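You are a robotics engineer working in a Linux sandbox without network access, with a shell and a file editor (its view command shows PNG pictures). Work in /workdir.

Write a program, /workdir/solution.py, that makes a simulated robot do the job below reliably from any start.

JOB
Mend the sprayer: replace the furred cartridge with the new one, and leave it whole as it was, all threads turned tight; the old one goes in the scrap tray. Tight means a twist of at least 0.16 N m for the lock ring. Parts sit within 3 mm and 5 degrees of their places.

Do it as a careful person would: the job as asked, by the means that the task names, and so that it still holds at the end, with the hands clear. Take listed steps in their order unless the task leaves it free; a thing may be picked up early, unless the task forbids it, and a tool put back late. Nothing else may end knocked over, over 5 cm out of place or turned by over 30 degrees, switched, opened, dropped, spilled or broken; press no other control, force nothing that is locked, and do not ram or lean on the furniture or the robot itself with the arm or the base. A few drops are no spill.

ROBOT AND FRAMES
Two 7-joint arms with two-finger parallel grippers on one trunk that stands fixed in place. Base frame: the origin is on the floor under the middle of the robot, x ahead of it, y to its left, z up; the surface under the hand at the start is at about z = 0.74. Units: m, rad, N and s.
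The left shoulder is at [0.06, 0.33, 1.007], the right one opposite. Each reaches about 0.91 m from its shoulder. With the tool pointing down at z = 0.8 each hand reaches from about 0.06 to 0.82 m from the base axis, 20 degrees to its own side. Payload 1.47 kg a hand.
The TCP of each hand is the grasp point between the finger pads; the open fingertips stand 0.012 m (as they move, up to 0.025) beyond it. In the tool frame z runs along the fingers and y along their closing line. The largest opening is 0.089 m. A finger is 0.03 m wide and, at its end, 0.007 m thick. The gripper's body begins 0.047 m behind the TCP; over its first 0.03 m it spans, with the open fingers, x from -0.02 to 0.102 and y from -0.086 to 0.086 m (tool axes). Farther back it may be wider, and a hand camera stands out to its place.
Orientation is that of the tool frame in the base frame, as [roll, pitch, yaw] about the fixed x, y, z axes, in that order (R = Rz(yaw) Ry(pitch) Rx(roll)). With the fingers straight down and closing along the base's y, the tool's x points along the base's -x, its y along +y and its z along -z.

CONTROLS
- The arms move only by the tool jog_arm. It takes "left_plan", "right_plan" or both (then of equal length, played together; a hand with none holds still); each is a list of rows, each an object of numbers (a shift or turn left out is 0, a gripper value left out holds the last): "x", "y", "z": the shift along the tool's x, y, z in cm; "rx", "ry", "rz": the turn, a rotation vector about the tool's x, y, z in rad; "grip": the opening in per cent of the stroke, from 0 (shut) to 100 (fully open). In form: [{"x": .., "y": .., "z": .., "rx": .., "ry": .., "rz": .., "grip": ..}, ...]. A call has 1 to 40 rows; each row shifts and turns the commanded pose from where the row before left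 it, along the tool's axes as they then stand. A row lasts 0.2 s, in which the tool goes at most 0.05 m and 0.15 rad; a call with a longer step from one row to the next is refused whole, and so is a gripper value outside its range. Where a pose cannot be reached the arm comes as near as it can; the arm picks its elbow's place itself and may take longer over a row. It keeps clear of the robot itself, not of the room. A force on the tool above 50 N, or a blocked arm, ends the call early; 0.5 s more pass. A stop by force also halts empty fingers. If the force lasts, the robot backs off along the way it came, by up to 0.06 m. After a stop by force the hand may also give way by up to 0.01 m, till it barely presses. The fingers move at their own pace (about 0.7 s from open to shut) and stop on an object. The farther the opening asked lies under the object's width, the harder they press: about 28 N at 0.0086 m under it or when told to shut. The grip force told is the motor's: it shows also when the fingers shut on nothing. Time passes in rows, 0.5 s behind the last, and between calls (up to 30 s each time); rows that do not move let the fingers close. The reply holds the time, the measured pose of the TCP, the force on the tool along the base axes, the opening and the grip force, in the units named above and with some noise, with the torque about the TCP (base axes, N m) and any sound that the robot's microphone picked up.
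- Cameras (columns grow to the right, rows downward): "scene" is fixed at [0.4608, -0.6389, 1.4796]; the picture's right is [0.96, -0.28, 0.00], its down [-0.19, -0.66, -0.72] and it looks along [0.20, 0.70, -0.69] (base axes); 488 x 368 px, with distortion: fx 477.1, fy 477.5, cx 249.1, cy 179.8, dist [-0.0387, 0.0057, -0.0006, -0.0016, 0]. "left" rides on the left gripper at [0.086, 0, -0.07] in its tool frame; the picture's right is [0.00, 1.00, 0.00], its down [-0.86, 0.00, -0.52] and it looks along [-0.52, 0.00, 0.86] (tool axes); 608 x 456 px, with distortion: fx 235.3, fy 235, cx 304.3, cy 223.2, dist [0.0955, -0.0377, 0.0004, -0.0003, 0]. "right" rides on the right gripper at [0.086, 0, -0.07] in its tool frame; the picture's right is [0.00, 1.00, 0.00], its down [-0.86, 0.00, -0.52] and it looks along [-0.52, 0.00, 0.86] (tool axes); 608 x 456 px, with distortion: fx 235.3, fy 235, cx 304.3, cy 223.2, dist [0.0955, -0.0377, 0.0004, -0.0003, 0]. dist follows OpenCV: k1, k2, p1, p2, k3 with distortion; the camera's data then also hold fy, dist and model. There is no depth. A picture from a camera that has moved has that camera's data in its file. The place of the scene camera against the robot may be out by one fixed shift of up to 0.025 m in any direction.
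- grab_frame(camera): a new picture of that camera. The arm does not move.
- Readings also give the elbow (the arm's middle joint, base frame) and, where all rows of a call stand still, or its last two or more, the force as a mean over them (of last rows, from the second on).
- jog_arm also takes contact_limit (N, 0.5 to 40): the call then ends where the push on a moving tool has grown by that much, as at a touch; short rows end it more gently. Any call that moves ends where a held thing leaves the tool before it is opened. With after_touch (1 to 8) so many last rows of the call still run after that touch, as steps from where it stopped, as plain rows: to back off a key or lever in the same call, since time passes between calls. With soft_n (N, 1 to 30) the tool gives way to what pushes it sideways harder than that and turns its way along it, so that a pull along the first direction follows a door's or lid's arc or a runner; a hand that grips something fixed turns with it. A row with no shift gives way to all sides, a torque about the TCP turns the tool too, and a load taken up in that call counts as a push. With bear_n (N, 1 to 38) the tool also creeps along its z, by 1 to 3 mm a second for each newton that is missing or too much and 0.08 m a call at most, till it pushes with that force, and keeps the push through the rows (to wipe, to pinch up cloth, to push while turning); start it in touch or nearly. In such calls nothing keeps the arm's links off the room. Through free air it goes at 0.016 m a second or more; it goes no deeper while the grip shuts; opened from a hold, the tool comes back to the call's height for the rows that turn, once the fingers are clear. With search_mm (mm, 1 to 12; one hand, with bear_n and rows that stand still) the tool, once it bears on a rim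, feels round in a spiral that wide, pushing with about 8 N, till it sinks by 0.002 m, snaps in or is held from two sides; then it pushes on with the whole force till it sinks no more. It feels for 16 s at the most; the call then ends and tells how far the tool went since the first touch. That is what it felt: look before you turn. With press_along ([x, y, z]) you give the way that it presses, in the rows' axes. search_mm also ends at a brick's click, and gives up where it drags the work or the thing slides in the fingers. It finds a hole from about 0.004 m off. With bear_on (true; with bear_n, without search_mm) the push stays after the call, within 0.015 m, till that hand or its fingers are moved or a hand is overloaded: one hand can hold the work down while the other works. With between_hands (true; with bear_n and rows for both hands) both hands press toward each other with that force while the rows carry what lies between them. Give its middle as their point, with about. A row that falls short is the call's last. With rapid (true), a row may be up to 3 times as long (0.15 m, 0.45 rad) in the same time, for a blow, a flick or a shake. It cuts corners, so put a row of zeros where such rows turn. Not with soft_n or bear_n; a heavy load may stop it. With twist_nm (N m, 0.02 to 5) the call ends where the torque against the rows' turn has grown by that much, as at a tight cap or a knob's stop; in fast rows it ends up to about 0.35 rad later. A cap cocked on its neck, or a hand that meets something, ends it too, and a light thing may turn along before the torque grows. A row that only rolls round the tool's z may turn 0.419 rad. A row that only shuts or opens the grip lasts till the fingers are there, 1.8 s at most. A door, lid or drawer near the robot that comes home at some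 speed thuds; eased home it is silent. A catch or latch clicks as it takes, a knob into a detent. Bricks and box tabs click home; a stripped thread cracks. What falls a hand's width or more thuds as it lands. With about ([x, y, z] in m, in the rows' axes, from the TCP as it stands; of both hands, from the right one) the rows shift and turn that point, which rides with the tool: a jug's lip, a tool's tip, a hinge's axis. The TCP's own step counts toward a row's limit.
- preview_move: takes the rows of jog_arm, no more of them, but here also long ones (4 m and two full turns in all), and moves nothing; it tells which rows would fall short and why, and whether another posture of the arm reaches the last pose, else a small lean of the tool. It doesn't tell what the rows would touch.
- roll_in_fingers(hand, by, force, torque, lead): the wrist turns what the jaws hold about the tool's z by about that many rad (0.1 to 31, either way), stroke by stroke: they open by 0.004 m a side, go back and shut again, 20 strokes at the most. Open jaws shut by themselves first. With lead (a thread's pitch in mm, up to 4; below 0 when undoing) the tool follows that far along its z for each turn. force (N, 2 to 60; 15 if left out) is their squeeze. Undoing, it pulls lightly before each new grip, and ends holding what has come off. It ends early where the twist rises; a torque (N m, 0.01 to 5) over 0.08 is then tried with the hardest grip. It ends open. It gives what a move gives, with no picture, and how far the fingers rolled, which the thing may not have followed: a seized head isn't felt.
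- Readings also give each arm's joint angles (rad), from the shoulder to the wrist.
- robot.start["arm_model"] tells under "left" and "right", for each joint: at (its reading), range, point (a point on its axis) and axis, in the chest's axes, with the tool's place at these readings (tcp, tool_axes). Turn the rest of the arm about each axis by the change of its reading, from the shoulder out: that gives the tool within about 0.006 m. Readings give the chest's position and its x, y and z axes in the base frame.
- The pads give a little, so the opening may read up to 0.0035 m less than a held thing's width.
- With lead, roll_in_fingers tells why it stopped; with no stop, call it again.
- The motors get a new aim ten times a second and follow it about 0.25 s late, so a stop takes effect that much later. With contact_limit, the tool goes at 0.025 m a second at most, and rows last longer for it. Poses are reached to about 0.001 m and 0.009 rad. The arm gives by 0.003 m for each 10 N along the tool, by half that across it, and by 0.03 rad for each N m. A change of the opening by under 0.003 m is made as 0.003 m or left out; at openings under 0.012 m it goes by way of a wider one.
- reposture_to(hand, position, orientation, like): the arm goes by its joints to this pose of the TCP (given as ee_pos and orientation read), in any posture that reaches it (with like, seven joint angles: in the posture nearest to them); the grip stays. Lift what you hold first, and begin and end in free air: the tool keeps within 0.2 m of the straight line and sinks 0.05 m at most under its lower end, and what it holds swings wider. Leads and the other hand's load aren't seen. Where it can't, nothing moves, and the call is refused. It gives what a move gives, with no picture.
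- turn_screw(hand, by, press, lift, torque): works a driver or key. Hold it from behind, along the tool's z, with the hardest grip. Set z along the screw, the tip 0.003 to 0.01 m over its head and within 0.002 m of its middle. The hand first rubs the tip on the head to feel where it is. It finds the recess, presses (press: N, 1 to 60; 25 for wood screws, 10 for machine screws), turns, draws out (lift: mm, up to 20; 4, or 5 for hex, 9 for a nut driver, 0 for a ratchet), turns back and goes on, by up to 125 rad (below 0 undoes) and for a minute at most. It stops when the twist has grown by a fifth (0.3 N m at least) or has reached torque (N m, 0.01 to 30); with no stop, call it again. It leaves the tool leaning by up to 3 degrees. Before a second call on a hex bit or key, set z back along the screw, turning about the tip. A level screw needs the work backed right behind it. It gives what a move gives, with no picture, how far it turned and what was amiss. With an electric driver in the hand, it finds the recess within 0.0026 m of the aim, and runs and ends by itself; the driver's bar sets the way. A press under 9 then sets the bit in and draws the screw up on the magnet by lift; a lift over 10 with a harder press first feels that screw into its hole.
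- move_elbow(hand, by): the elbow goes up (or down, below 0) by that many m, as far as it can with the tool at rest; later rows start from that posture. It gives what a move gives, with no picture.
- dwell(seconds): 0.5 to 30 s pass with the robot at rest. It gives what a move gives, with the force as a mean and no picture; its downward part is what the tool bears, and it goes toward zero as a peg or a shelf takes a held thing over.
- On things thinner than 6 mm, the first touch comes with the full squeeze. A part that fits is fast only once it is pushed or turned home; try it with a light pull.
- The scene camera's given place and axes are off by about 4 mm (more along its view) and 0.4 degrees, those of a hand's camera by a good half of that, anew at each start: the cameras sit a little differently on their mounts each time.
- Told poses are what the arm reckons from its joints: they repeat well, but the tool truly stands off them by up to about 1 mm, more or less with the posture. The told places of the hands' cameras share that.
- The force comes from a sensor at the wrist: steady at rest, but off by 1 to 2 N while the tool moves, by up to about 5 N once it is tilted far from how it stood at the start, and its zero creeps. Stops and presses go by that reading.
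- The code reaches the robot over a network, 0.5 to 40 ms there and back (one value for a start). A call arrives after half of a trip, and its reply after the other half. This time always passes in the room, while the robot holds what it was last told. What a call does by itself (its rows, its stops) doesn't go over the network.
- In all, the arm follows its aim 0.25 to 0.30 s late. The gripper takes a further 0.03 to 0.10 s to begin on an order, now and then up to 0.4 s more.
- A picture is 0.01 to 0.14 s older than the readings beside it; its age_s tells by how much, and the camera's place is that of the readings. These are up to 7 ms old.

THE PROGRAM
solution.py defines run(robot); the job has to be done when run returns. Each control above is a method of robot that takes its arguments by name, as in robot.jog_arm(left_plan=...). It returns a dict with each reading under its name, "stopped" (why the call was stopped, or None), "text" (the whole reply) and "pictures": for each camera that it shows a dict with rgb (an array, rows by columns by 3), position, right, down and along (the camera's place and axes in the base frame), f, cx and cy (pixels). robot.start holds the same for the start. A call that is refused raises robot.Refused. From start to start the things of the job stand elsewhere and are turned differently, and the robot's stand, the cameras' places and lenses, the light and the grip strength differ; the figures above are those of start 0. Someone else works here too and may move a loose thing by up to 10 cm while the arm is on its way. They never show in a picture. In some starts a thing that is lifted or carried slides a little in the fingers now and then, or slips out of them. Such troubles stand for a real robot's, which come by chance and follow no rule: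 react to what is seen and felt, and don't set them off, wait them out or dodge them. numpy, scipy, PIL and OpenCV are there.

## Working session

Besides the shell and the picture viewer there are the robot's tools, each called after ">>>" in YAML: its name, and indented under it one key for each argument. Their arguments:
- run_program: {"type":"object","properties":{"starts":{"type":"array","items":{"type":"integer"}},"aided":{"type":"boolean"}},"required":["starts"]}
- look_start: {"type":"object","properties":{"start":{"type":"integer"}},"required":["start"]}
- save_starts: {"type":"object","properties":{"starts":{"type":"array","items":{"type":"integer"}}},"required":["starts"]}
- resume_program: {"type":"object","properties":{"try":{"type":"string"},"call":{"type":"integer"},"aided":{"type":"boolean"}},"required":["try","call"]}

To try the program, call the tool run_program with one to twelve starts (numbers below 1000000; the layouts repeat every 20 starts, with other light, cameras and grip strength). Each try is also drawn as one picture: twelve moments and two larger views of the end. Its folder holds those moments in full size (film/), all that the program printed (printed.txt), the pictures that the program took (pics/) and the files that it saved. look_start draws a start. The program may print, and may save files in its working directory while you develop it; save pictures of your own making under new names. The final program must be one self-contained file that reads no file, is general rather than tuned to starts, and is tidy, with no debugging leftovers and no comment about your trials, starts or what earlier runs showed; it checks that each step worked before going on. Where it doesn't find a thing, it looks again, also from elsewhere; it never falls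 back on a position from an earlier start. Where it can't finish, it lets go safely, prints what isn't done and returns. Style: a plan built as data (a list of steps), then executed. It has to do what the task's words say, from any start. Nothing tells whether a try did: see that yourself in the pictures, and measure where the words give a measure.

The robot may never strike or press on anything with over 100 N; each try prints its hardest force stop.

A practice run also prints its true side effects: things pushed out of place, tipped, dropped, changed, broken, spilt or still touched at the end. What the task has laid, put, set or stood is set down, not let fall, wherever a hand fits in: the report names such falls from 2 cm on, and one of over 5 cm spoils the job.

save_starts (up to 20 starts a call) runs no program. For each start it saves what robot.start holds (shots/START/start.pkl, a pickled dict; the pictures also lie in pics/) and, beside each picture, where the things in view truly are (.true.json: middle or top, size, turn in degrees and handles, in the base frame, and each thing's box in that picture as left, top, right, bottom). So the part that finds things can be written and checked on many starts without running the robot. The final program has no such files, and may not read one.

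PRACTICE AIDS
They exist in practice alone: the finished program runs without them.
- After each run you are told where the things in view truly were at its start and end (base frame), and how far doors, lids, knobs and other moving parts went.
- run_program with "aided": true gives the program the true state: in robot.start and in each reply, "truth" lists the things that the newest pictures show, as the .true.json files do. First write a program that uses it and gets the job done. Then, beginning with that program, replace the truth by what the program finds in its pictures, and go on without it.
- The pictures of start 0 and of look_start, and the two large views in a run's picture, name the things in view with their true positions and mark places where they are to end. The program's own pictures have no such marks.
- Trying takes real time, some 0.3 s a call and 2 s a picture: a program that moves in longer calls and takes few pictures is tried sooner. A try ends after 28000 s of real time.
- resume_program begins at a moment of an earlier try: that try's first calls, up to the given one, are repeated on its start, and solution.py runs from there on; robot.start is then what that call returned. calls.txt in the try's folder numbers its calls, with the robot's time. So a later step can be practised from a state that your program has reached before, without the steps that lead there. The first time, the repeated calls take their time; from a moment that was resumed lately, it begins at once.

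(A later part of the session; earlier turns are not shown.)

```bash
        headings = along + np.array([0, np.pi]) if on_side else outward + np.arange(-6, 7) * 0.4
        foot = pose.centre[2] - (part.radius if on_side else part.height / 2)
        for heading in headings:
            roll = abs(wrap(heading - outward))
            for tilt in (MIN_TILT, MIN_TILT / 2, 0, 0.1, 0.2, 0.3, 0.4, 0.5):
                rotation = orientation(heading, tilt)
                if by_wall:
                    point = at(pose.centre + 0.025 * rotation[:, 1], foot + part.height + 0.0155)
                elif upright:
                    point = at(pose.centre, foot + part.hold + 0.01 * abs(tilt))
                else:
                    tip = finger_length(width)
                    low = foot + 0.002 + tip * np.cos(tilt) + 0.015 * abs(np.sin(tilt))
                    point = pose.centre - rotation[:, 2] * max((low - pose.centre[2]) / np.cos(tilt), tip - 0.009)
                ends = [(point, rotation), (at(point, HIGH), rotation)]
                if goal is not None:
                    ends.append((at(goal, HIGH), hand.stance(goal, tilt)))
                if roll > MAX_ROLL or not all(hand.reaches(*end) for end in ends):
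                    continue
                if upright or goal is not None:
                    cost = 2 * abs(tilt) + (tilt < 0)
                else:
                    angle = slant(part, rotation.T @ pose.axis)
                    rest_tilt, way = resting_tilt(part, angle)
                    cost = 2 * way + (angle - rest_tilt) * (way == 0) + 0.2 * abs(tilt)
                cost += 0.2 * roll + 0.3 * (hand is not self.worker)
                if not on_head:
                    room = self.headroom(point + hand_points(opening) @ rotation.T, columns, 0.004)
                    cost += (room < 0.002) * (3 - 50 * room)
                squeeze = width - 0.01 if part is BUMPER and on_head else 0.0
                yield cost, Grip(hand, point, rotation, tilt, opening, squeeze, width)

    def best_grip(self, part, pose, goal=None, hands=None):
        ways = [way for hand in hands or self.hands for way in self.grips(hand, part, pose, goal)]
        return min(ways, key=lambda way: way[0])[1] if ways else None

    def pick(self, part, pose, grip, goal=None):
        """Take the part, measure how it sits in the fingers, and lift it free."""
        hand = grip.hand
        if hand is not self.hand:
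            pose = self.inspect(part, pose.centre, hand)
            grip = pose and self.best_grip(part, pose, goal, [hand])
            if not grip:
                raise Trouble(f"the {hand.side} hand can't take the {part.name}")
        on_head = self.on_head(pose)
        hand.travel(at(grip.point, max(HIGH, grip.point[2] + 0.02)), grip.rotation)
        hand.grip(grip.opening)
        clear = pose.centre[2] + max(part.radius, part.height / 2) + 0.03
        hand.settle(at(grip.point, min(clear, hand.aim[0][2])), grip.rotation)
        if hand.feel(grip.point[2], 6) and hand.position[2] > grip.point[2] + 0.004:
            if not on_head:
                self.blocked += [hand.position + side * (grip.opening / 2 + 0.004) * hand.rotation[:, 1] for side in (-1, 1)]
            raise Trouble(f"the fingers came down on something by the {part.name}")
        hand.settle(grip.point, grip.rotation)
        hand.grip(grip.squeeze)
        if abs(hand.width - grip.width) > 0.005 and not (part is BUMPER and hand.width > 0.012):
            hand.release(grip.opening)
            raise Trouble(f"the fingers missed the {part.name}")
        centre = hand.rotation.T @ (pose.centre - hand.position)
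        centre[1] = (grip.rotation.T @ (pose.centre - grip.point))[1]
        hand.load = Load(part, centre, hand.rotation.T @ pose.axis, grip.width)
        hand.check_load((0.0007, 0.0007, 0.0004, 0.01))
        if on_head:
            if hand.feel(hand.position[2] + 0.014, 35 if part is BUMPER else 10):
                hand.move(grip.point)
                hand.release(grip.opening)
                return False
            self.fitted = [other for other in self.fitted if other is not part]
        return True

    def carry(self, spot, rotation):
        """Bring the load over spot, no higher than what lies in the way calls for."""
        hand = self.hand
        part = hand.load.part
        points, columns = hand_points(hand.width, hand.load), self.obstacles(part)
        poses = hand.line(spot - rotation @ hand.load.centre, rotation, 0.015)
        heights = []
        for point, turned in poses:
            placed = at(point, 0) + points @ turned.T
            heights.append(max(TABLE + 0.04 - placed[:, 2].min(), 0.016 - self.headroom(placed, columns, 0.015)))
        steps = np.arange(len(poses))
        heights = np.max(np.array(heights) - 0.02 * abs(steps[:, None] - steps), 1)
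        try:
            hand.move(at(hand.aim[0], heights[0]), step=0.015)
            hand.follow([hand.aim] + [(at(point, z), turned) for (point, turned), z in zip(poses[1:], heights[1:])])
        finally:
            self.places[part] = hand.position

    def set_down(self, spot, rotation):
        """Carry the load to spot, lower it till it touches, and let go."""
        hand = self.hand
        load = hand.load
        self.carry(spot, rotation)
        self.places[load.part] = at(spot, TABLE + load.part.height / 2)
        bottom = TABLE - (hand_points(hand.width, load) @ rotation.T)[:, 2].min()
        hand.feel(bottom - 0.004, 4)
        early = hand.position[2] - bottom
        if early > 0.009:
            before = hand.held_pose()[0][2]
            hand.check_load((0.001, 0.001, 0.01, 0.05))
            if early - (before - hand.held_pose()[0][2]) > 0.009:
                self.blocked.append(spot)
                raise Trouble(f"the {load.part.name} came down on something")
        hand.release(min(max(hand.width, load.width) + 0.022, STROKE))
        hand.rise()

    def park_load(self):
        """Set the load down on the bare table, the right way up as far as one turn can do that."""
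        hand = self.hand
        tilt, way = resting_tilt(hand.load.part, slant(hand.load.part, hand.load.axis))
        self.set_down(*self.free_spot(hand, tilt if abs(tilt) > 0.05 else 0, 0.55 if way else 0.8))

    def park(self, part, pose):
        grip = self.best_grip(part, pose)
        if not grip:
            raise GiveUp(f"the {part.name} is out of reach")
        if self.pick(part, pose, grip):
            self.park_load()
        elif part is LOCK:
            self.turn_ring(-2 * MAX_ROLL, THREAD)
        else:
            raise Trouble(f"the {part.name} doesn't come off")

    def insert(self):
        """Lower the load straight onto the head and let go."""
        hand = self.hand
        part, axis = hand.load.part, self.axis[hand]
        tilt = slant(part, hand.load.axis)
        rotation = hand.stance(axis, tilt if abs(tilt) > 0.03 else 0)
        self.carry(axis, rotation)
        score = hand.check_load((0.0004, 0.0004, 0.005, 0.02))
        if score < SURE - 0.1 or lean(hand.held_pose()[1]) > 0.06:
            raise Trouble(f"the {part.name} has shifted in the fingers")
        offset = rotation @ hand.load.centre - UP * part.height / 2
        hand.settle(at(axis, self.top() + 0.006) - offset, rotation)
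        depth = part.seat + (THREAD if part is LOCK else 0) - 0.003 - offset[2]
        if part is BUMPER:
            depth = self.top() + 0.001 + finger_length(hand.width)
        for _ in range(3):
            if not hand.feel(depth, 10) or hand.position[2] < depth + 0.005:
                break
        if hand.position[2] > depth + 0.005:
            hand.check_load((0.0004, 0.0004, 0.005, 0.02))
            if hand.held_pose()[0][2] - part.height / 2 > self.top() - 0.003:
                raise Trouble(f"the {part.name} doesn't go in")
        hand.release(hand.width + (0.013 if part is BUMPER else 0.022))
        hand.rise()

    def take_ring(self, roll, height):
        """Grip the lock ring anew, with the wrist at that roll and the ring so high over its seat."""
        hand = self.use(self.worker)
        point = at(self.axis[hand], LOCK.seat + LOCK.hold + height)
        rotation = hand.stance(point, 0, roll)
        hand.grip(2 * LOCK.radius + 0.018)
        if hand.position[2] > point[2] + 0.01:
            hand.travel(at(point, HIGH), rotation)
        hand.settle(point, rotation)
        idle = hand.twist
        hand.grip(0.0)
        if abs(hand.width - 2 * LOCK.radius) > 0.005:
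            hand.release(STROKE)
            raise Trouble("the fingers missed the lock ring")
        return idle

    def turn_ring(self, angle, height, **options):
        """One stroke along the thread, tightening if angle is above 0.  Tells how far, and if it stopped."""
        self.take_ring(angle / 2, height)
        hand = self.hand
        (point, rotation), roll = hand.aim, hand.roll
        lead = np.clip(angle / (2 * np.pi) * PITCH, height - THREAD - 0.0005, height + 0.0005)
        stopped = hand.follow([(point - UP * lead * t, turn(-UP * angle * t) @ rotation)
                               for t in np.linspace(0, 1, int(abs(angle) / 0.14) + 2)], **options)
        hand.release(2 * LOCK.radius + 0.018)
        return abs(hand.roll - roll), stopped

    def snug(self):
        """Turn the lock ring on in small steps.  Tells whether the twist got to TIGHT."""
        idle = self.take_ring(0.5, 0.0)
        hand, twists = self.hand, [0.0]
        while len(twists) < 30 and np.mean(twists[-2:]) < TIGHT:
            point, rotation = hand.aim
            hand.follow([hand.aim, (point, turn(-UP * 0.04) @ rotation)], twist_nm=1.0)
            twists.append(hand.twist - idle)
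        hand.release(2 * LOCK.radius + 0.018)
        return np.mean(twists[-2:]) >= TIGHT

    # The steps.  Each looks first; it returns True if its aim is met, else it acts and is called again.

    def survey(self, _):
        """Find the head and the trays, and note where the table is bare."""
        for hand in self.hands:
            hand.rest()
        seat = [(BUMPER.seat + BUMPER.height / 2, UP)]
        for lookouts in (LOOKOUTS[:2], LOOKOUTS[2:]):
            self.overview += self.look_over(lookouts)
            for spot in likely_spots(BUMPER, self.overview, self.table(), seat, 2):
                views = self.use(self.nearest_hand(spot)).look_twice(spot)
                pose = detect(BUMPER, views[1:], spot, 0.03, seat)
                if pose.score > SURE + 0.1:
                    self.head = pose.centre
                    break
            if self.head is not None:
                break
        else:
            raise GiveUp("the sprayer is nowhere to be seen")
        self.worker = min(self.hands, key=lambda hand: hand.tilt_for(at(self.head, HIGH + 0.015)))
        self.places = {part: self.head for part in self.fitted}
        plate = patch(self.overview, DARK_GREEN, at(self.head, TABLE + 0.005), 0.18)
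        red = patch(self.overview, RED, at(self.head, TABLE + 0.02), 0.55)
        self.plate = rectangle(plate) if len(plate) > 50 else None
        self.tray = rectangle(red) if len(red) > 150 else None
        for spot in likely_spots(NEW, self.overview, self.table(), rests(NEW, 4), 1):
            self.places[NEW] = at(spot, TABLE + NEW.height / 2)
        return True

    def calibrate(self, _):
        """Work out how each camera sits, and the head's axis, from views of the bumper from all round."""
        height = BUMPER.seat + BUMPER.height / 2
        rim = BUMPER.radius * level(np.arange(4) * np.pi / 2) + UP * BUMPER.height / 2
        for hand in sorted(self.hands, key=lambda hand: hand is self.worker):
            tilt = hand.tilt_for(at(self.head, HIGH + 0.015))
            if tilt == np.inf:
                self.axis[hand] = self.head
                continue
            views = self.use(hand).look_twice(self.head)
            for roll in (-2.4, -1.2, 1.2, 2.4):
                hand.move(at(self.head, HIGH - 0.005), hand.stance(self.head, tilt, roll))
                views.append(hand.look())
            point = at(self.head - 0.08 * level(hand.heading(self.head)), HIGH + 0.07)
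            hand.rise(HIGH + 0.01)
            hand.move(point, hand.stance(point, tilt))
            views.append(hand.look())
            poses = [detect(BUMPER, [view], self.head, 0.018, [(height, UP)]) for view in views]
            seen = [(view, view.project(pose.centre + rim)) for view, pose in zip(views, poses) if pose.score > SURE]
            if len(seen) < 5:
                raise Trouble(f"the {hand.side} camera doesn't show the bumper well")

            def misfit(x):
                hand.mount[:] = x[2:]
                errors = [view.project(at(x, height) + rim) - pixels for view, pixels in seen]
                return np.r_[np.ravel(errors) / 0.7, x[2:5] / 0.003, x[5:] / 0.004]

            best = least_squares(misfit, np.r_[self.head[:2], hand.mount], x_scale=0.003, loss="soft_l1").x
            hand.mount[:] = best[2:]
            self.axis[hand] = at(best, height)
        self.head = self.axis[self.worker]
        return True

    def take_off(self, part):
        pose = self.find(part, self.worker if part in self.fitted else None)
        if not self.on_head(pose):
            self.fitted = [other for other in self.fitted if other is not part]
            return True
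        self.park(part, pose)

    def unscrew(self, part):
        pose = self.find(part, self.worker)
        height = self.proud(part, pose)
        if height > THREAD - 0.0012:
            return True
        height = height if height > 0.0025 else 0.0
        for _ in range(int(np.ceil((THREAD - height) / PITCH * np.pi / MAX_ROLL))):
            height += self.turn_ring(-2 * MAX_ROLL, height)[0] / (2 * np.pi) * PITCH

    def scrap(self, part):
        tray = self.find_tray()
        pose = self.find(part)
        if cv2.pointPolygonTest(self.tray.astype(np.float32), tuple(pose.centre[:2]), True) > 0:
            return True
        grip = self.best_grip(part, pose, tray)
        if not grip:
            self.park(part, pose)
        elif self.pick(part, pose, grip, tray):
            self.set_down(tray, self.hand.stance(tray, grip.tilt))

    def fit(self, part):
        pose = self.find(part)
        if self.proud(part, pose) < {LOCK: THREAD + 0.004, BUMPER: 0.006}.get(part, 0.003):
            self.fitted += [part] * (part not in self.fitted)
            return True
        self.fitted = [other for other in self.fitted if other is not part]
        grip = None
        if standing(part, pose.axis) and not self.on_head(pose):
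            grip = self.best_grip(part, pose, self.head, None if part is NEW else [self.worker])
        if not grip or (grip.tilt and part is not NEW):
            self.park(part, pose)
        elif self.pick(part, pose, grip, self.head):
            self.insert()

    def tighten(self, part):
        height = THREAD
        for _ in range(7):
            angle, stopped = self.turn_ring(2 * MAX_ROLL, height, twist_nm=0.09)
            height = max(0.0, height - angle / (2 * np.pi) * PITCH)
            if stopped and self.snug():
                if self.proud(part, self.find(part, self.worker)) < 0.003:
                    return True
                self.turn_ring(-2 * MAX_ROLL, height)
                raise Trouble("the lock ring went tight before it was home")
        raise Trouble("the lock ring doesn't go tight")

    def press(self, part):
        hand = self.use(self.worker)
        point = at(self.axis[hand], part.seat + part.height + 0.03)
        hand.travel(at(point, HIGH), hand.stance(point))
        hand.grip(2 * part.radius - 0.012)
        hand.settle(point)
        snapped = "snap" in hand.jog([{"z": 0.0}] * 14, bear_n=24, soft_n=2)["text"]
        hand.jog([{"z": -0.5}] * 2)
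        hand.aim = hand.position, hand.rotation
        return self.proud(part, self.find(part, hand)) < (0.003 if snapped else 0.001)

    def clear_hands(self, _):
        self.hand.rest()
        return True

    # Running the plan

    def recover(self):
        """Leave the hand empty and above everything."""
        hand = self.hand
        for _ in range(3):
            try:
                if hand and hand.load:
                    self.park_load()
                if hand:
                    if hand.width > 0.004:
                        hand.release(min(hand.width + 0.015, STROKE))
                    hand.rise()
                return
            except Trouble as trouble:
                print(f"  {trouble}")

    def carry_out(self, step, part):
        for _ in range(8):
            try:
                if step(self, part):
                    return
            except Trouble as trouble:
                print(f"  {trouble}; trying again")
                self.recover()
        raise GiveUp("too many tries")


PLAN = (
    (Job.survey, None),
    (Job.calibrate, None),
    (Job.take_off, BUMPER),
    (Job.unscrew, LOCK),
    (Job.take_off, LOCK),
    (Job.take_off, ROSE),
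    (Job.take_off, SWIRL),
    (Job.scrap, OLD),
    (Job.fit, NEW),
    (Job.fit, SWIRL),
    (Job.fit, ROSE),
    (Job.fit, LOCK),
    (Job.tighten, LOCK),
    (Job.fit, BUMPER),
    (Job.press, BUMPER),
    (Job.clear_hands, None),
)


def describe(step, part):
    return step.__name__.replace("_", " ") + (f" the {part.name}" if part else "")


def run(robot):
    job = Job(robot)
    for number, (step, part) in enumerate(PLAN):
        try:
            job.carry_out(step, part)
        except (GiveUp, robot.Refused) as reason:
            print(f"Stopped: {reason}.  Not done: {'; '.join(describe(*entry) for entry in PLAN[number:])}.")
            job.recover()
            return
    print("The sprayer is mended.")
E
cat > dev/wrap.py <<'E'

# ---- development wrapper
import pickle, time, traceback, sys
np.set_printoptions(precision=4, suppress=True, linewidth=200)
_log=open('dev.txt','w'); _LOG=[]; _T={}; _now=[0]
def _p(*a): print('%6.1f'%_now[0],*a,file=_log,flush=True)
_print=print
def print(*a,**k):
    _print(*a,**k)
    if 'file' not in k: _p('PRINT',*a)
def _true(name):
    t=_T.get(name); return None if t is None else (np.array(t.get('centre',t.get('top'))),t.get('tilt'))
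class _Proxy:
    def __init__(s,r): s.r=r; s.start=r.start; s.Refused=r.Refused; s.n=0
    def jog_arm(s,**k):
        r=s.r.jog_arm(**k); s.n+=1; _now[0]=r['t']; side='left' if 'left_plan' in k else 'right'
        extra=[l for l in r['text'].split('\n') if not l.startswith(('left_','right_','chest','t:')) and 'joints allow' not in l and 'as much as was asked' not in l]
        if extra: _p('#%d'%s.n,side[0],r[side+'_ee_pos'],'F',r[side+'_contact_force'],'w',r[side+'_width'],[e[:130] for e in extra])
        s.last=r
        return r
    def grab_frame(s,camera):
        r=s.r.grab_frame(camera=camera); s.n+=1; pc=r['pictures'][camera]
        _T.clear(); _T.update({t['name']:t for t in r.get('truth') or []})
        f='d%03d.png'%len(_LOG); cv2.imwrite(f,pc['rgb'][:,:,::-1]); h=_J[0].hands[camera=='right']
        _LOG.append(dict(tag=sys._getframe(2).f_code.co_name,name=_step[0],side=camera,file=f,cam={k:v for k,v in pc.items() if k!='rgb'},p=h.position,R=h.rotation,w=h.width,truth=dict(_T),mount=h.mount,n=s.n))
        pickle.dump(_LOG,open('log.pkl','wb'))
        return r
_J=[None]; _step=['']
def _spy(cls,name,after=None,before=None):
    f=getattr(cls,name)
    def g(self,*a,**k):
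        if before: before(self,*a,**k)
        r=f(self,*a,**k)
        if after: after(self,r,*a,**k)
        return r
    g.__name__=name; setattr(cls,name,g)
def _err(part,c):
    t=_true(part.name); return 'unseen' if t is None else 'err %s tilt %s'%(np.round((c-t[0])*1000,1),t[1])
_spy(Job,'__init__',after=lambda s,r,*a:_J.__setitem__(0,s))
_spy(Job,'carry_out',before=lambda s,st,part:(_step.__setitem__(0,describe(st,part)),_p('==',describe(st,part),'call',s.hands[0].robot.n,'cpu %.0f'%time.process_time())))
_spy(Job,'inspect',after=lambda s,r,part,spot,*a:_p('inspect',len(_LOG)-1,s.hand.side[0],part.name,spot[:2],*((r.centre,'lean %.0f score %.2f'%(np.degrees(lean(r.axis)),r.score),_err(part,r.centre)) if r else ('NONE',_true(part.name)))))
_spy(Hand,'check_load',after=lambda s,r,*a:_p('load',len(_LOG)-1,np.round(s.load.centre*1000,1),np.round(s.load.axis,2),'w',s.width,'score %.2f'%r,_err(s.load.part,s.held_pose()[0])))
_spy(Job,'pick',before=lambda s,part,pose,g,*a:_p('pick',g.hand.side[0],g.point,'tilt %.2f roll %.2f'%(g.tilt,wrap(np.arctan2(g.rotation[1,0],g.rotation[0,0])-g.hand.heading(g.point)))))
_spy(Job,'set_down',before=lambda s,spot,R:_p('set_down',spot,'tilt %.2f'%lean(-R[:,2])))
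_spy(Hand,'feel',after=lambda s,r,h,f:_p('feel',f,'short %.1f'%((s.position[2]-h)*1000),r))
_spy(Job,'turn_ring',after=lambda s,r,*a,**k:_p('stroke',a,r))
_spy(Job,'snug',after=lambda s,r:_p('snug',r,s.hand.roll))
_spy(Job,'take_off',before=None)
_run=run
def run(robot):
    if 'FAULTS' in globals(): FAULTS(robot)
    try: _run(_Proxy(robot))
    except Exception: _p(traceback.format_exc()); _print(traceback.format_exc()[-700:])
    j=_J[0]; _p('head',j.head,'axes',list(j.axis.values()),'mounts',[h.mount for h in j.hands],'plate',j.plate,'tray',j.tray)
E
cat > dev/build.sh <<'E'
#!/bin/bash
cd /workdir; cat src/a_parts.py src/b_vision.py src/c_hand.py src/d_job.py "$@" > solution.py; python3 -m py_compile solution.py && wc -l solution.py
E
chmod +x dev/build.sh; dev/build.sh dev/wrap.py
cat > dev/t6.py <<'E'
import sys; sys.path.insert(0,'dev')
exec(open('src/a_parts.py').read()+open('src/b_vision.py').read()+open('src/c_hand.py').read())
from data import *
L=load(RUNS[0]); T=[]
for i in (0,9,45,len(L)-8,len(L)-1,38):
    l=L[i]; h=Hand.__new__(Hand); h.side=l['side']; h.position=l['p']; h.rotation=l['R']; h.width=l['w']; h.load=None; h.mount=np.zeros(6)
    class R: grab_frame=staticmethod(lambda camera:{'pictures':{camera:pic(l)}})
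    h.robot=R; v=h.look(); im=v.picture['rgb'][:,:,::-1].copy(); im[v.clear==0,2]=160; T.append(im)
cv2.imwrite('pics/v.png',np.vstack([np.hstack(T[:3]),np.hstack(T[3:])]))
E
python3 dev/t6.py
```

```text
1201 solution.py
```

View /workdir/pics/v.png

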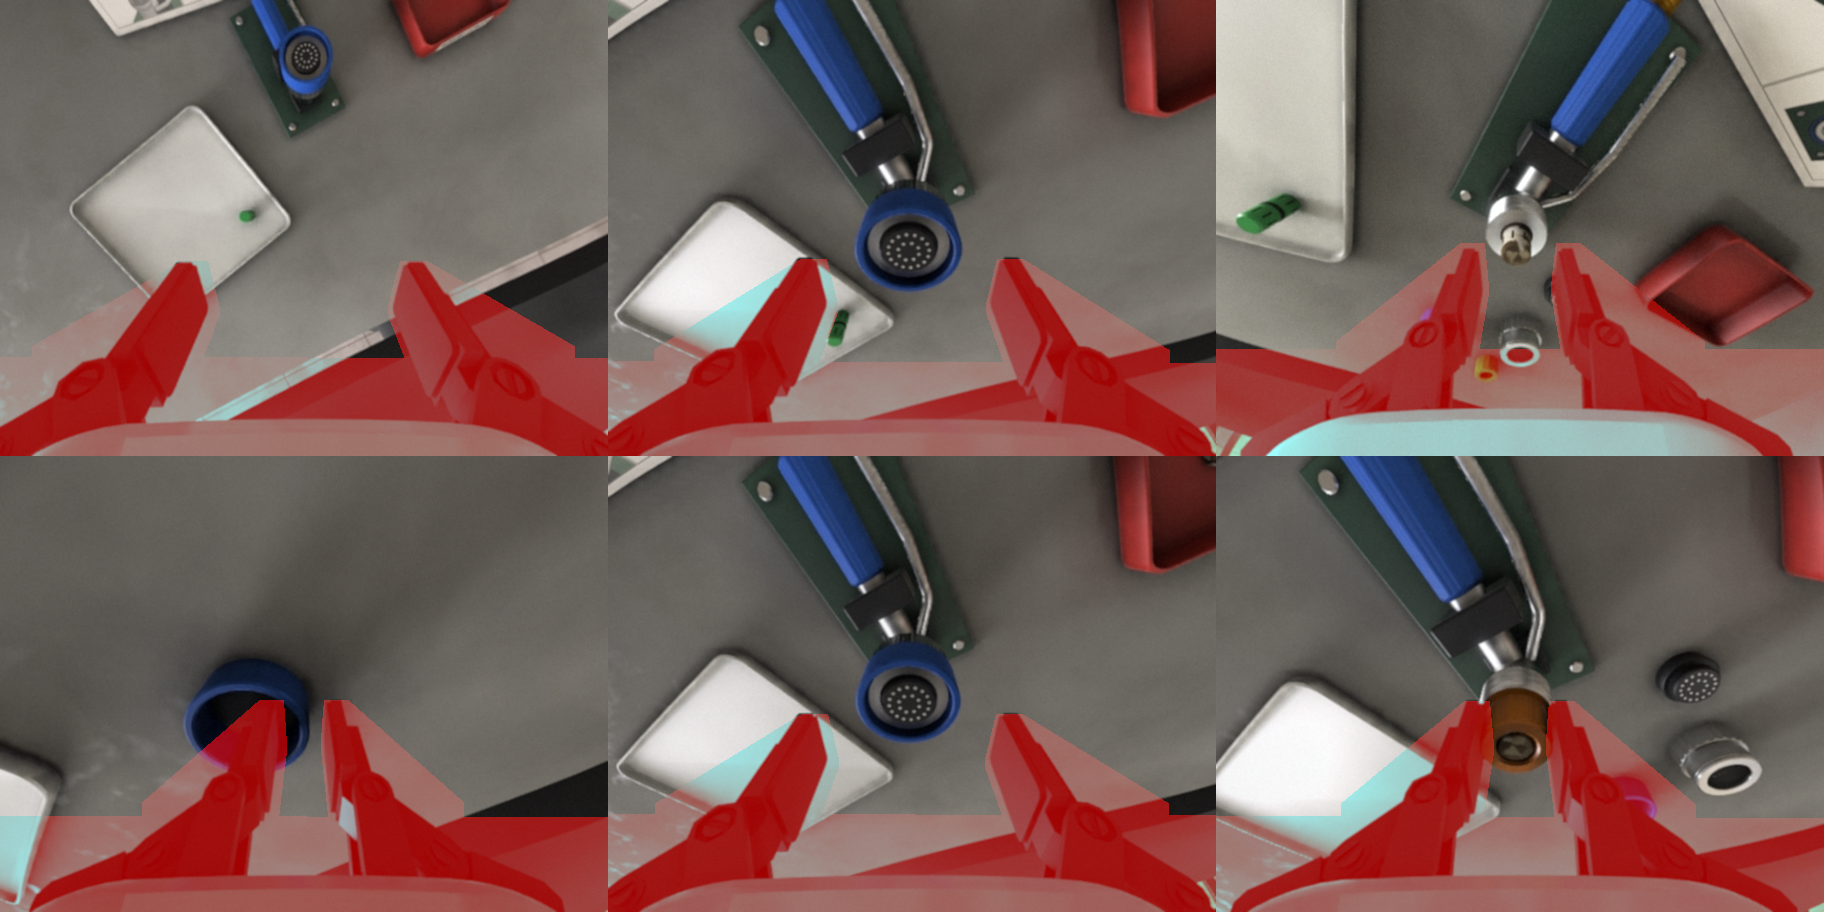

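```bash
cd /workdir; ls; wc -l src/* dev/*; cat src/a_parts.py; cat src/b_vision.py
```

```text
__pycache__
dev
pics
runs
shots
solution.py
src
start0
    93 src/a_parts.py
   265 src/b_vision.py
   214 src/c_hand.py
   575 src/d_job.py
   210 dev/aided.py
     2 dev/build.sh
     9 dev/data.py
    13 dev/draw.py
    20 dev/e1.py
    19 dev/e2.py
    20 dev/e3.py
    18 dev/e4.py
    19 dev/e5.py
    35 dev/e6.py
    24 dev/e7.py
    15 dev/e8.py
    15 dev/e9.py
    78 dev/head.py
    85 dev/lib.py
    12 dev/mont.py
    28 dev/mounts.pkl
    13 dev/sheet.py
    11 dev/summ.py
    24 dev/t1.py
    34 dev/t2.py
    32 dev/t3.py
    31 dev/t4.py
    39 dev/t5.py
     9 dev/t6.py
   140 dev/vis.py
    54 dev/wrap.py
  2156 total
"""Mend the sprayer: take its head apart, scrap the furred cartridge, fit the new one, rebuild it.

The job is the list PLAN at the end of this file.  Every part is a solid of revolution, which
is found by fitting its outline to the hand cameras' pictures.  Each step looks before it
grips, checks its result, and starts again from a new look when something has gone amiss.
Units are m, rad and N, in the base frame, unless a name or a comment says otherwise.
"""
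from collections import namedtuple

import cv2
import numpy as np
from scipy.optimize import least_squares
from scipy.spatial.transform import Rotation

UP = np.array([0.0, 0.0, 1.0])
TABLE = 0.74

# Colours as (red - green, blue - green) over the brightest channel; BLACK goes by brightness.
BLUE, ORANGE, GREEN, BROWN = (-0.19, 0.45), (0.37, -0.28), (-0.45, -0.36), (0.10, -0.15)
RED, DARK_GREEN, CHROME, BLACK = (0.61, -0.03), (-0.19, -0.02), "chrome", "black"

# seat: the height of the part's foot when it is in its place.  hold: that of the TCP over the foot.
# circles: (kind, radius, height over the foot) in mm.  'end', 'step' and 'hole' are edges, 'dots'
# is a ring of bright dots, 'wall' and 'face' are where the part shows its colour.
# sides: the cylinder walls, as (radius, from, to) in mm.
Part = namedtuple("Part", "name radius height seat hold colour two_way circles sides")

BUMPER = Part(
    "rubber bumper", 0.0295, 0.024, TABLE + 0.088, 0.024, BLUE, True,
    (("rim", 29.2, 0.3), ("rim", 29.2, 23.7), ("hole", 25, 0.4), ("hole", 25, 23.6),
     ("wall", 29.5, 6), ("wall", 29.5, 18), ("face", 27, 0), ("face", 27, 24)),
    ((29.5, 1, 23),))
LOCK = Part(
    "lock ring", 0.028, 0.037, TABLE + 0.068, 0.025, CHROME, False,
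    (("end", 27.6, 0.5), ("step", 26, 18), ("end", 23.5, 37), ("hole", 16.9, 36.9),
     ("hole", 21.5, 0.3), ("wall", 28, 9), ("face", 21, 37), ("face", 25, 0)),
    ((28, 1, 17), (24.5, 19, 35)))
ROSE = Part(
    "spray rose", 0.0205, 0.020, TABLE + 0.090, 0.026, BLACK, False,
    (("end", 20.05, 0.5), ("end", 15.95, 19.5), ("dots", 11.4, 20.8), ("dots", 5.9, 20.8),
     ("wall", 20.5, 6), ("face", 8.6, 20), ("face", 19, 0)),
    ((20.2, 1, 12),))
SWIRL = Part(
    "swirl ring", 0.017, 0.021, TABLE + 0.078, 0.027, ORANGE, True,
    (("rim", 16.4, 0.6), ("rim", 16.1, 20.3), ("hole", 10.2, 0), ("hole", 10.2, 21),
     ("wall", 17, 5), ("wall", 17, 16), ("face", 13.3, 0), ("face", 13.3, 21)),
    ((16.9, 1, 20),))
NEW = Part(
    "new cartridge", 0.009, 0.040, TABLE + 0.058, 0.047, GREEN, True,
    (("rim", 8.3, 0.8), ("rim", 8.6, 39.3), ("step", 9.2, 19.2), ("step", 9.6, 21.5),
     ("wall", 9, 4), ("wall", 9, 15), ("wall", 9, 25), ("wall", 9, 36),
     ("face", 5, 0), ("face", 5, 40)),
    ((8.9, 1, 39),))
OLD = NEW._replace(name="furred cartridge", colour=BROWN)
BORE = Part(
    "bore", 0.0205, 0.020, TABLE + 0.058, 0.0, CHROME, False,
    (("end", 19.9, 19.8), ("hole", 9.7, 18.7), ("face", 15, 20)), ())

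Pose = namedtuple("Pose", "centre axis score")


def turn(rotvec):
    return Rotation.from_rotvec(rotvec).as_matrix()


def unit(v):
    return v / (np.linalg.norm(v, axis=-1, keepdims=True) + 1e-12)


def at(point, z):
    return np.array([point[0], point[1], z])


def apart(a, b):
    """Distance as seen from above."""
    return np.linalg.norm(np.asarray(a)[..., :2] - np.asarray(b)[..., :2], axis=-1)


def lean(axis):
    return np.arccos(np.clip(axis[2], -1, 1))


def level(angle):
    """The horizontal unit vector(s) of that heading."""
    return np.stack([np.cos(angle), np.sin(angle), np.zeros_like(angle)], -1)


def grid(centre, reach, step):
    """A horizontal square of points round centre."""
    line = np.arange(-round(reach / step), round(reach / step) + 1) * step
    x, y = np.meshgrid(line, line, indexing="ij")
    return centre + np.stack([x, y, 0 * x], -1)


# ------------------------------------------------------------------------------------ seeing

def sample(image, pixels):
    """Interpolated values of image at an array of (column, row) positions."""
    flat = pixels.reshape(-1, 2).astype(np.float32)
    padded = np.pad(flat, ((0, -len(flat) % 1024), (0, 0))).reshape(-1, 1024, 2)
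    values = cv2.remap(image, padded, None, cv2.INTER_LINEAR)
    tail = image.shape[2:]
    return values.reshape(-1, *tail)[:len(flat)].reshape(*pixels.shape[:-1], *tail)


class View:
    """A picture with its camera.  mount corrects the camera's told shift and turn."""

    def __init__(self, picture, mount):
        self.picture, self.mount = picture, mount
        self.rgb = cv2.GaussianBlur(picture["rgb"].astype(np.float32), (0, 0), 0.7)
        self.clear = np.ones(self.rgb.shape[:2], np.float32)
        self.maps = {}

    def camera(self):
        axes = np.array([self.picture[key] for key in ("right", "down", "along")]).T
        return self.picture["position"] + axes @ self.mount[:3], axes @ turn(self.mount[3:])

    def project(self, points):
        eye, axes = self.camera()
        local = (points - eye) @ axes
        depth = np.maximum(local[..., 2], 1e-3)
        x, y = local[..., 0] / depth, local[..., 1] / depth
        r2 = np.minimum(x * x + y * y, 2.6)
        lens = self.picture
        k1, k2, p1, p2, _ = lens["dist"]
        radial = 1 + k1 * r2 + k2 * r2 * r2
        u = x * radial + 2 * p1 * x * y + p2 * (r2 + 2 * x * x)
        v = y * radial + p1 * (r2 + 2 * y * y) + 2 * p2 * x * y
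        return np.stack([u * lens["f"] + lens["cx"], v * lens["fy"] + lens["cy"]], -1)

    def across(self, points, tangents):
        """The pixels of points on an edge, and the edge's normals there."""
        pixels = self.project(points)
        along = unit(self.project(points + 1e-4 * tangents) - pixels)
        return pixels, along[..., ::-1] * [1, -1]

    def scale(self, point):
        """Pixels per metre at point."""
        return self.picture["f"] / np.linalg.norm(point - self.camera()[0])

    def edges(self, blur):
        """The squared contrast of edges, as a vector of twice their direction."""
        if blur not in self.maps:
            tone = cv2.GaussianBlur(np.log(self.rgb + 25), (0, 0), blur)
            gy, gx = np.gradient(tone, axis=(0, 1))
            both = np.dstack([(gx * gx - gy * gy).mean(2), (2 * gx * gy).mean(2)])
            self.maps[blur] = both * (blur * blur + 1.0)
        return self.maps[blur]

    def busy(self):
        """The contrast of edges of any direction, from 0 to 1."""
        return np.tanh(np.sqrt(np.linalg.norm(self.edges(1.0), axis=2)) / 0.08)

    def at(self, image, points):
        """The values of image where it shows these points; 0 where they are hidden."""
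        return sample(image * self.clear, self.project(points))

    def likeness(self, colour):
        """How well each pixel fits colour, from 0 to 1; the picture's median counts as grey."""
        if colour not in self.maps:
            rgb = self.rgb / np.median(self.rgb[:300:4, ::4], axis=(0, 1))
            tint = (rgb[..., ::2] - rgb[..., 1:2]) / (rgb.max(2, keepdims=True) + 0.1)
            if colour in (CHROME, BLACK):
                fit = np.exp(-(np.linalg.norm(tint, axis=2) / 0.2) ** 4)
                light = rgb.mean(2)
                fit *= np.clip((0.8 - light if colour == BLACK else light - 0.2) / 0.25, 0, 1)
            else:
                share = tint @ colour / np.dot(colour, colour)
                off = np.linalg.norm(tint - share[..., None] * colour, axis=2)
                fit = np.clip(share / 0.3 - 1, 0, 1) * np.exp(-(off / 0.12) ** 4)
            self.maps[colour] = fit.astype(np.float32)
        return self.maps[colour]


EDGE, DOT, PAINT = range(3)


def outline(part, centres, axes, eye, spacing):
    """The part's circles and sides for many poses: points, tangents, which are seen, and roles."""
    toward = eye - centres
    rise = (toward * axes).sum(-1, keepdims=True)
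    radial = toward - rise * axes
    away = np.linalg.norm(radial, axis=-1, keepdims=True) + 1e-9
    spacing = spacing * part.radius
    pieces = []
    for kind, r, h in part.circles:
        r, h = r / 1000, h / 1000 - part.height / 2
        count = max(8, round(2 * np.pi * r / spacing * {"dots": 2, "wall": 0.6}.get(kind, 1)))
        angle = np.arange(count) * 2 * np.pi / count + 0 * away
        facing = np.cos(angle) * away > r * (1.6 if kind == "wall" else 1)
        beyond = (rise - h) * np.sign(h) > 0.3 * away
        seen = {"end": facing | beyond, "rim": facing ^ beyond, "step": facing, "wall": facing}.get(kind, beyond)
        role = {"dots": DOT, "wall": PAINT, "face": PAINT}.get(kind, EDGE)
        pieces.append(np.broadcast_arrays(angle, r, h, seen, role, False))
    for r, low, high in np.reshape(part.sides, (-1, 3)) / 1000:
        count = max(2, round((high - low) / spacing))
        h = np.tile(low + (np.arange(count) + 0.5) / count * (high - low) - part.height / 2, 2)
        angle = np.arccos(np.minimum(r / away, 1)) * np.repeat([-1, 1], count)
        pieces.append(np.broadcast_arrays(angle, r, h, away > 2 * r, EDGE, True))
    angle, r, h, seen, role, straight = (np.hstack(column) for column in zip(*pieces))
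    u = unit(radial)[:, None]
    w = axes[:, None]
    v = np.cross(w, u)
    cos, sin = np.cos(angle)[..., None], np.sin(angle)[..., None]
    points = centres[:, None] + h[..., None] * w + r[..., None] * (cos * u + sin * v)
    return points, np.where(straight[..., None], w, cos * v - sin * u), seen, role[0]


def rate(part, view, centres, axes, blur_m):
    """How well the picture shows the part in each of these poses, from 0 to 1."""
    if len(centres) > 2000:
        return np.hstack([rate(part, view, centres[i:i + 2000], axes[i:i + 2000], blur_m)
                          for i in range(0, len(centres), 2000)])
    blur = float(np.clip(round(2 * blur_m * view.scale(centres[0])) / 2, 0.5, 4))
    points, tangents, seen, role = outline(part, centres, axes, view.camera()[0], 0.3)
    pixels, normals = view.across(points, tangents)
    clear = sample(view.clear, pixels)
    edges = sample(view.edges(blur), pixels)
    nx, ny = normals[..., 0], normals[..., 1]
    contrast = np.sqrt(np.maximum(edges[..., 0] * (nx * nx - ny * ny) + edges[..., 1] * 2 * nx * ny, 0))

    def mean(values, which):
        used = seen & (role == which)
        return (values * clear * used).sum(1) / (used.sum(1) + 1e-9)

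    colour = mean(sample(view.likeness(part.colour), pixels), PAINT)
    return mean(np.tanh(contrast / 0.08), EDGE) * (0.2 + 0.8 * colour)


def match(part, view, centre, axis, reach):
    """For points of the outline, the nearest edge or dot within reach pixels across it."""
    points, tangents, seen, role = outline(part, centre[None], axis[None], view.camera()[0], 0.1)
    used = seen[0] & (role != PAINT)
    points = points[0, used]
    pixels, normals = view.across(points, tangents[0, used])
    steps = np.arange(-6, 6.01, 0.125)
    line = sample(view.rgb, pixels[:, None] + steps[:, None] * normals[:, None])
    grey = line.mean(2)
    slope = np.linalg.norm(np.roll(line, -6, 1) - np.roll(line, 6, 1), axis=2)
    ridge = grey - np.maximum(np.roll(grey, -20, 1), np.roll(grey, 20, 1))
    response = np.where((role[used] == DOT)[:, None], 2 * ridge, slope) / (grey.mean(1)[:, None] + 25)
    peak = (response >= np.roll(response, 1, 1)) & (response >= np.roll(response, -1, 1))
    response = np.maximum(response, 0) * peak * (abs(steps) <= reach)
    best = (np.tanh(response / 0.5) * np.exp(-0.5 * (steps / reach) ** 2)).argmax(1)
    weights = np.clip((response[np.arange(len(best)), best] - 0.06) / 0.25, 0, 1)
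    return points, pixels + steps[best][:, None] * normals, normals, weights * sample(view.clear, pixels)


def refine(part, views, centre, axis, slack, x=np.zeros(6)):
    """Robust least squares on matched edges.

    slack is the doubt in the guess along x, y, z and in its lean; x is where to begin, in slacks.
    """
    prior = np.r_[slack[:3], [slack[3]] * 3]

    def posed(x):
        return centre + (x * prior)[:3], turn((x * prior)[3:]) @ axis

    for reach in (2.5, 2, 1.5, 1.5):
        middle = posed(x)[0]
        matches = [match(part, view, *posed(x), reach) for view in views]

        def misfit(step):
            shift, spin = middle + step[:3], turn(step[3:])
            return np.hstack([((view.project(shift + (points - middle) @ spin.T) - found) * normals).sum(1)
                              for view, (points, found, normals, _) in zip(views, matches)])

        start = misfit(np.zeros(6))
        slopes = np.stack([(misfit(1e-5 * d) - start) / 1e-5 for d in np.eye(6)], 1) * prior
        weights = 0.3 * np.hstack([m[3] for m in matches])
        step = np.zeros(6)
        for _ in range(6):
            w = weights / (1 + ((start + slopes @ step) / (0.35 * reach)) ** 2)
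            step = np.linalg.solve(slopes.T @ (slopes * w[:, None]) + np.eye(6), -slopes.T @ (w * start) - x)
        x = x + step
    middle, direction = posed(x)
    return Pose(middle, direction, np.mean([rate(part, view, middle[None], direction[None], 0) for view in views]))


def polish(part, views, centre, axis, slack):
    """The best pose near a guess: a narrowing random search, then the edge fit."""
    random = np.random.default_rng(0)
    prior = np.r_[slack[:3], [slack[3]] * 3]
    x, spread = np.zeros(6), np.ones(6)
    for blur_m in (0.0012, 0.001, 0.0008, 0.0005, 0.0003):
        trials = x + spread * random.standard_normal((400, 6))
        trials[0] = x
        centres, axes = centre + (trials * prior)[:, :3], turn((trials * prior)[:, 3:]) @ axis
        scores = np.mean([rate(part, view, centres, axes, blur_m) for view in views], 0)
        best = trials[np.argsort(0.006 * (trials ** 2).sum(1) - scores)[:12]]
        x, spread = best[0], 0.7 * best.std(0) + 0.2 * spread
    return refine(part, views, centre, axis, slack, x)


def rests(part, directions):
    """The ways in which a part may rest on the table, as (height of its middle, axis)."""
    floor = TABLE + 0.002
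    standing = [(floor + part.height / 2, axis) for axis in ([UP] if part.two_way else [UP, -UP])]
    angles = np.arange(0, np.pi if part.two_way else 2 * np.pi, np.pi / directions)
    return standing + [(floor + part.radius, axis) for axis in level(angles)]


def detect(part, views, spot, reach, ways):
    """The best pose of a part round spot, given ways as (height of its middle, axis)."""
    found = []
    for height, axis in ways:
        centres = grid(at(spot, height), reach, 0.003).reshape(-1, 3)
        axes = np.broadcast_to(axis, centres.shape)
        scores = np.mean([rate(part, view, centres, axes, 0.0016) for view in views], 0)
        found.append(Pose(centres[scores.argmax()], axis, scores.max()))
    found.sort(key=lambda pose: -pose.score)
    poses = [polish(part, views, pose.centre, pose.axis, (0.002, 0.002, 0.003, slack))
             for pose in found[:4] for slack in (0.01, 0.15)]
    # A pose that leans has to explain the pictures clearly better than one that doesn't.
    return max(zip(poses, [0.02, 0] * 4), key=lambda entry: entry[0].score + entry[1])[0]


def likely_spots(part, views, spots, ways, count):
    """The spots where pictures from afar look most like the part, best first."""
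    maps = np.zeros((len(views) + 1, len(spots)))
    for view, scores in zip(views, maps):
        size = 0.7 * part.radius * view.scale(at(spots.mean(0), TABLE))
        hint = cv2.GaussianBlur(view.likeness(part.colour) * view.busy() * view.clear, (0, 0), size)
        chosen = np.argsort(-view.at(hint, spots + UP * ways[0][0]))[:2000]
        for height, axis in ways:
            centres = spots[chosen] + UP * height
            rated = rate(part, view, centres, np.broadcast_to(axis, centres.shape), 0.002)
            scores[chosen] = np.maximum(scores[chosen], rated)
    scores = np.sort(maps, 0)[-2:].mean(0)
    for _ in range(count):
        best = scores.argmax()
        if scores[best] < 0.12:
            return
        yield spots[best]
        scores[apart(spots, spots[best]) < 0.035] = 0


def patch(views, colour, centre, reach):
    """The points of the largest patch of that colour at centre's height."""
    points = grid(centre, reach, 0.004)
    mask = np.max([view.at(view.likeness(colour), points) for view in views], 0) > 0.5
    count, labels = cv2.connectedComponents(cv2.dilate(mask.astype(np.uint8), np.ones((5, 5))))
    sizes = np.bincount(labels[mask], minlength=count)
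    return points[mask & (labels == sizes.argmax())]


def rectangle(points):
    """The corners of the smallest rectangle round points, seen from above."""
    return cv2.boxPoints(cv2.minAreaRect(points[:, :2].astype(np.float32) * 1000)).astype(float) / 1000


def clutter(views, spots, radius):
    """How far from bare the table is within radius of each spot of a grid with 5 mm steps."""
    bare = np.max([view.at(1 - view.busy(), spots) for view in views], 0)
    disc = cv2.getStructuringElement(cv2.MORPH_ELLIPSE, (2 * round(radius / 0.005) + 1,) * 2)
    return cv2.dilate(cv2.blur(1 - bare, (3, 3)), disc)
```

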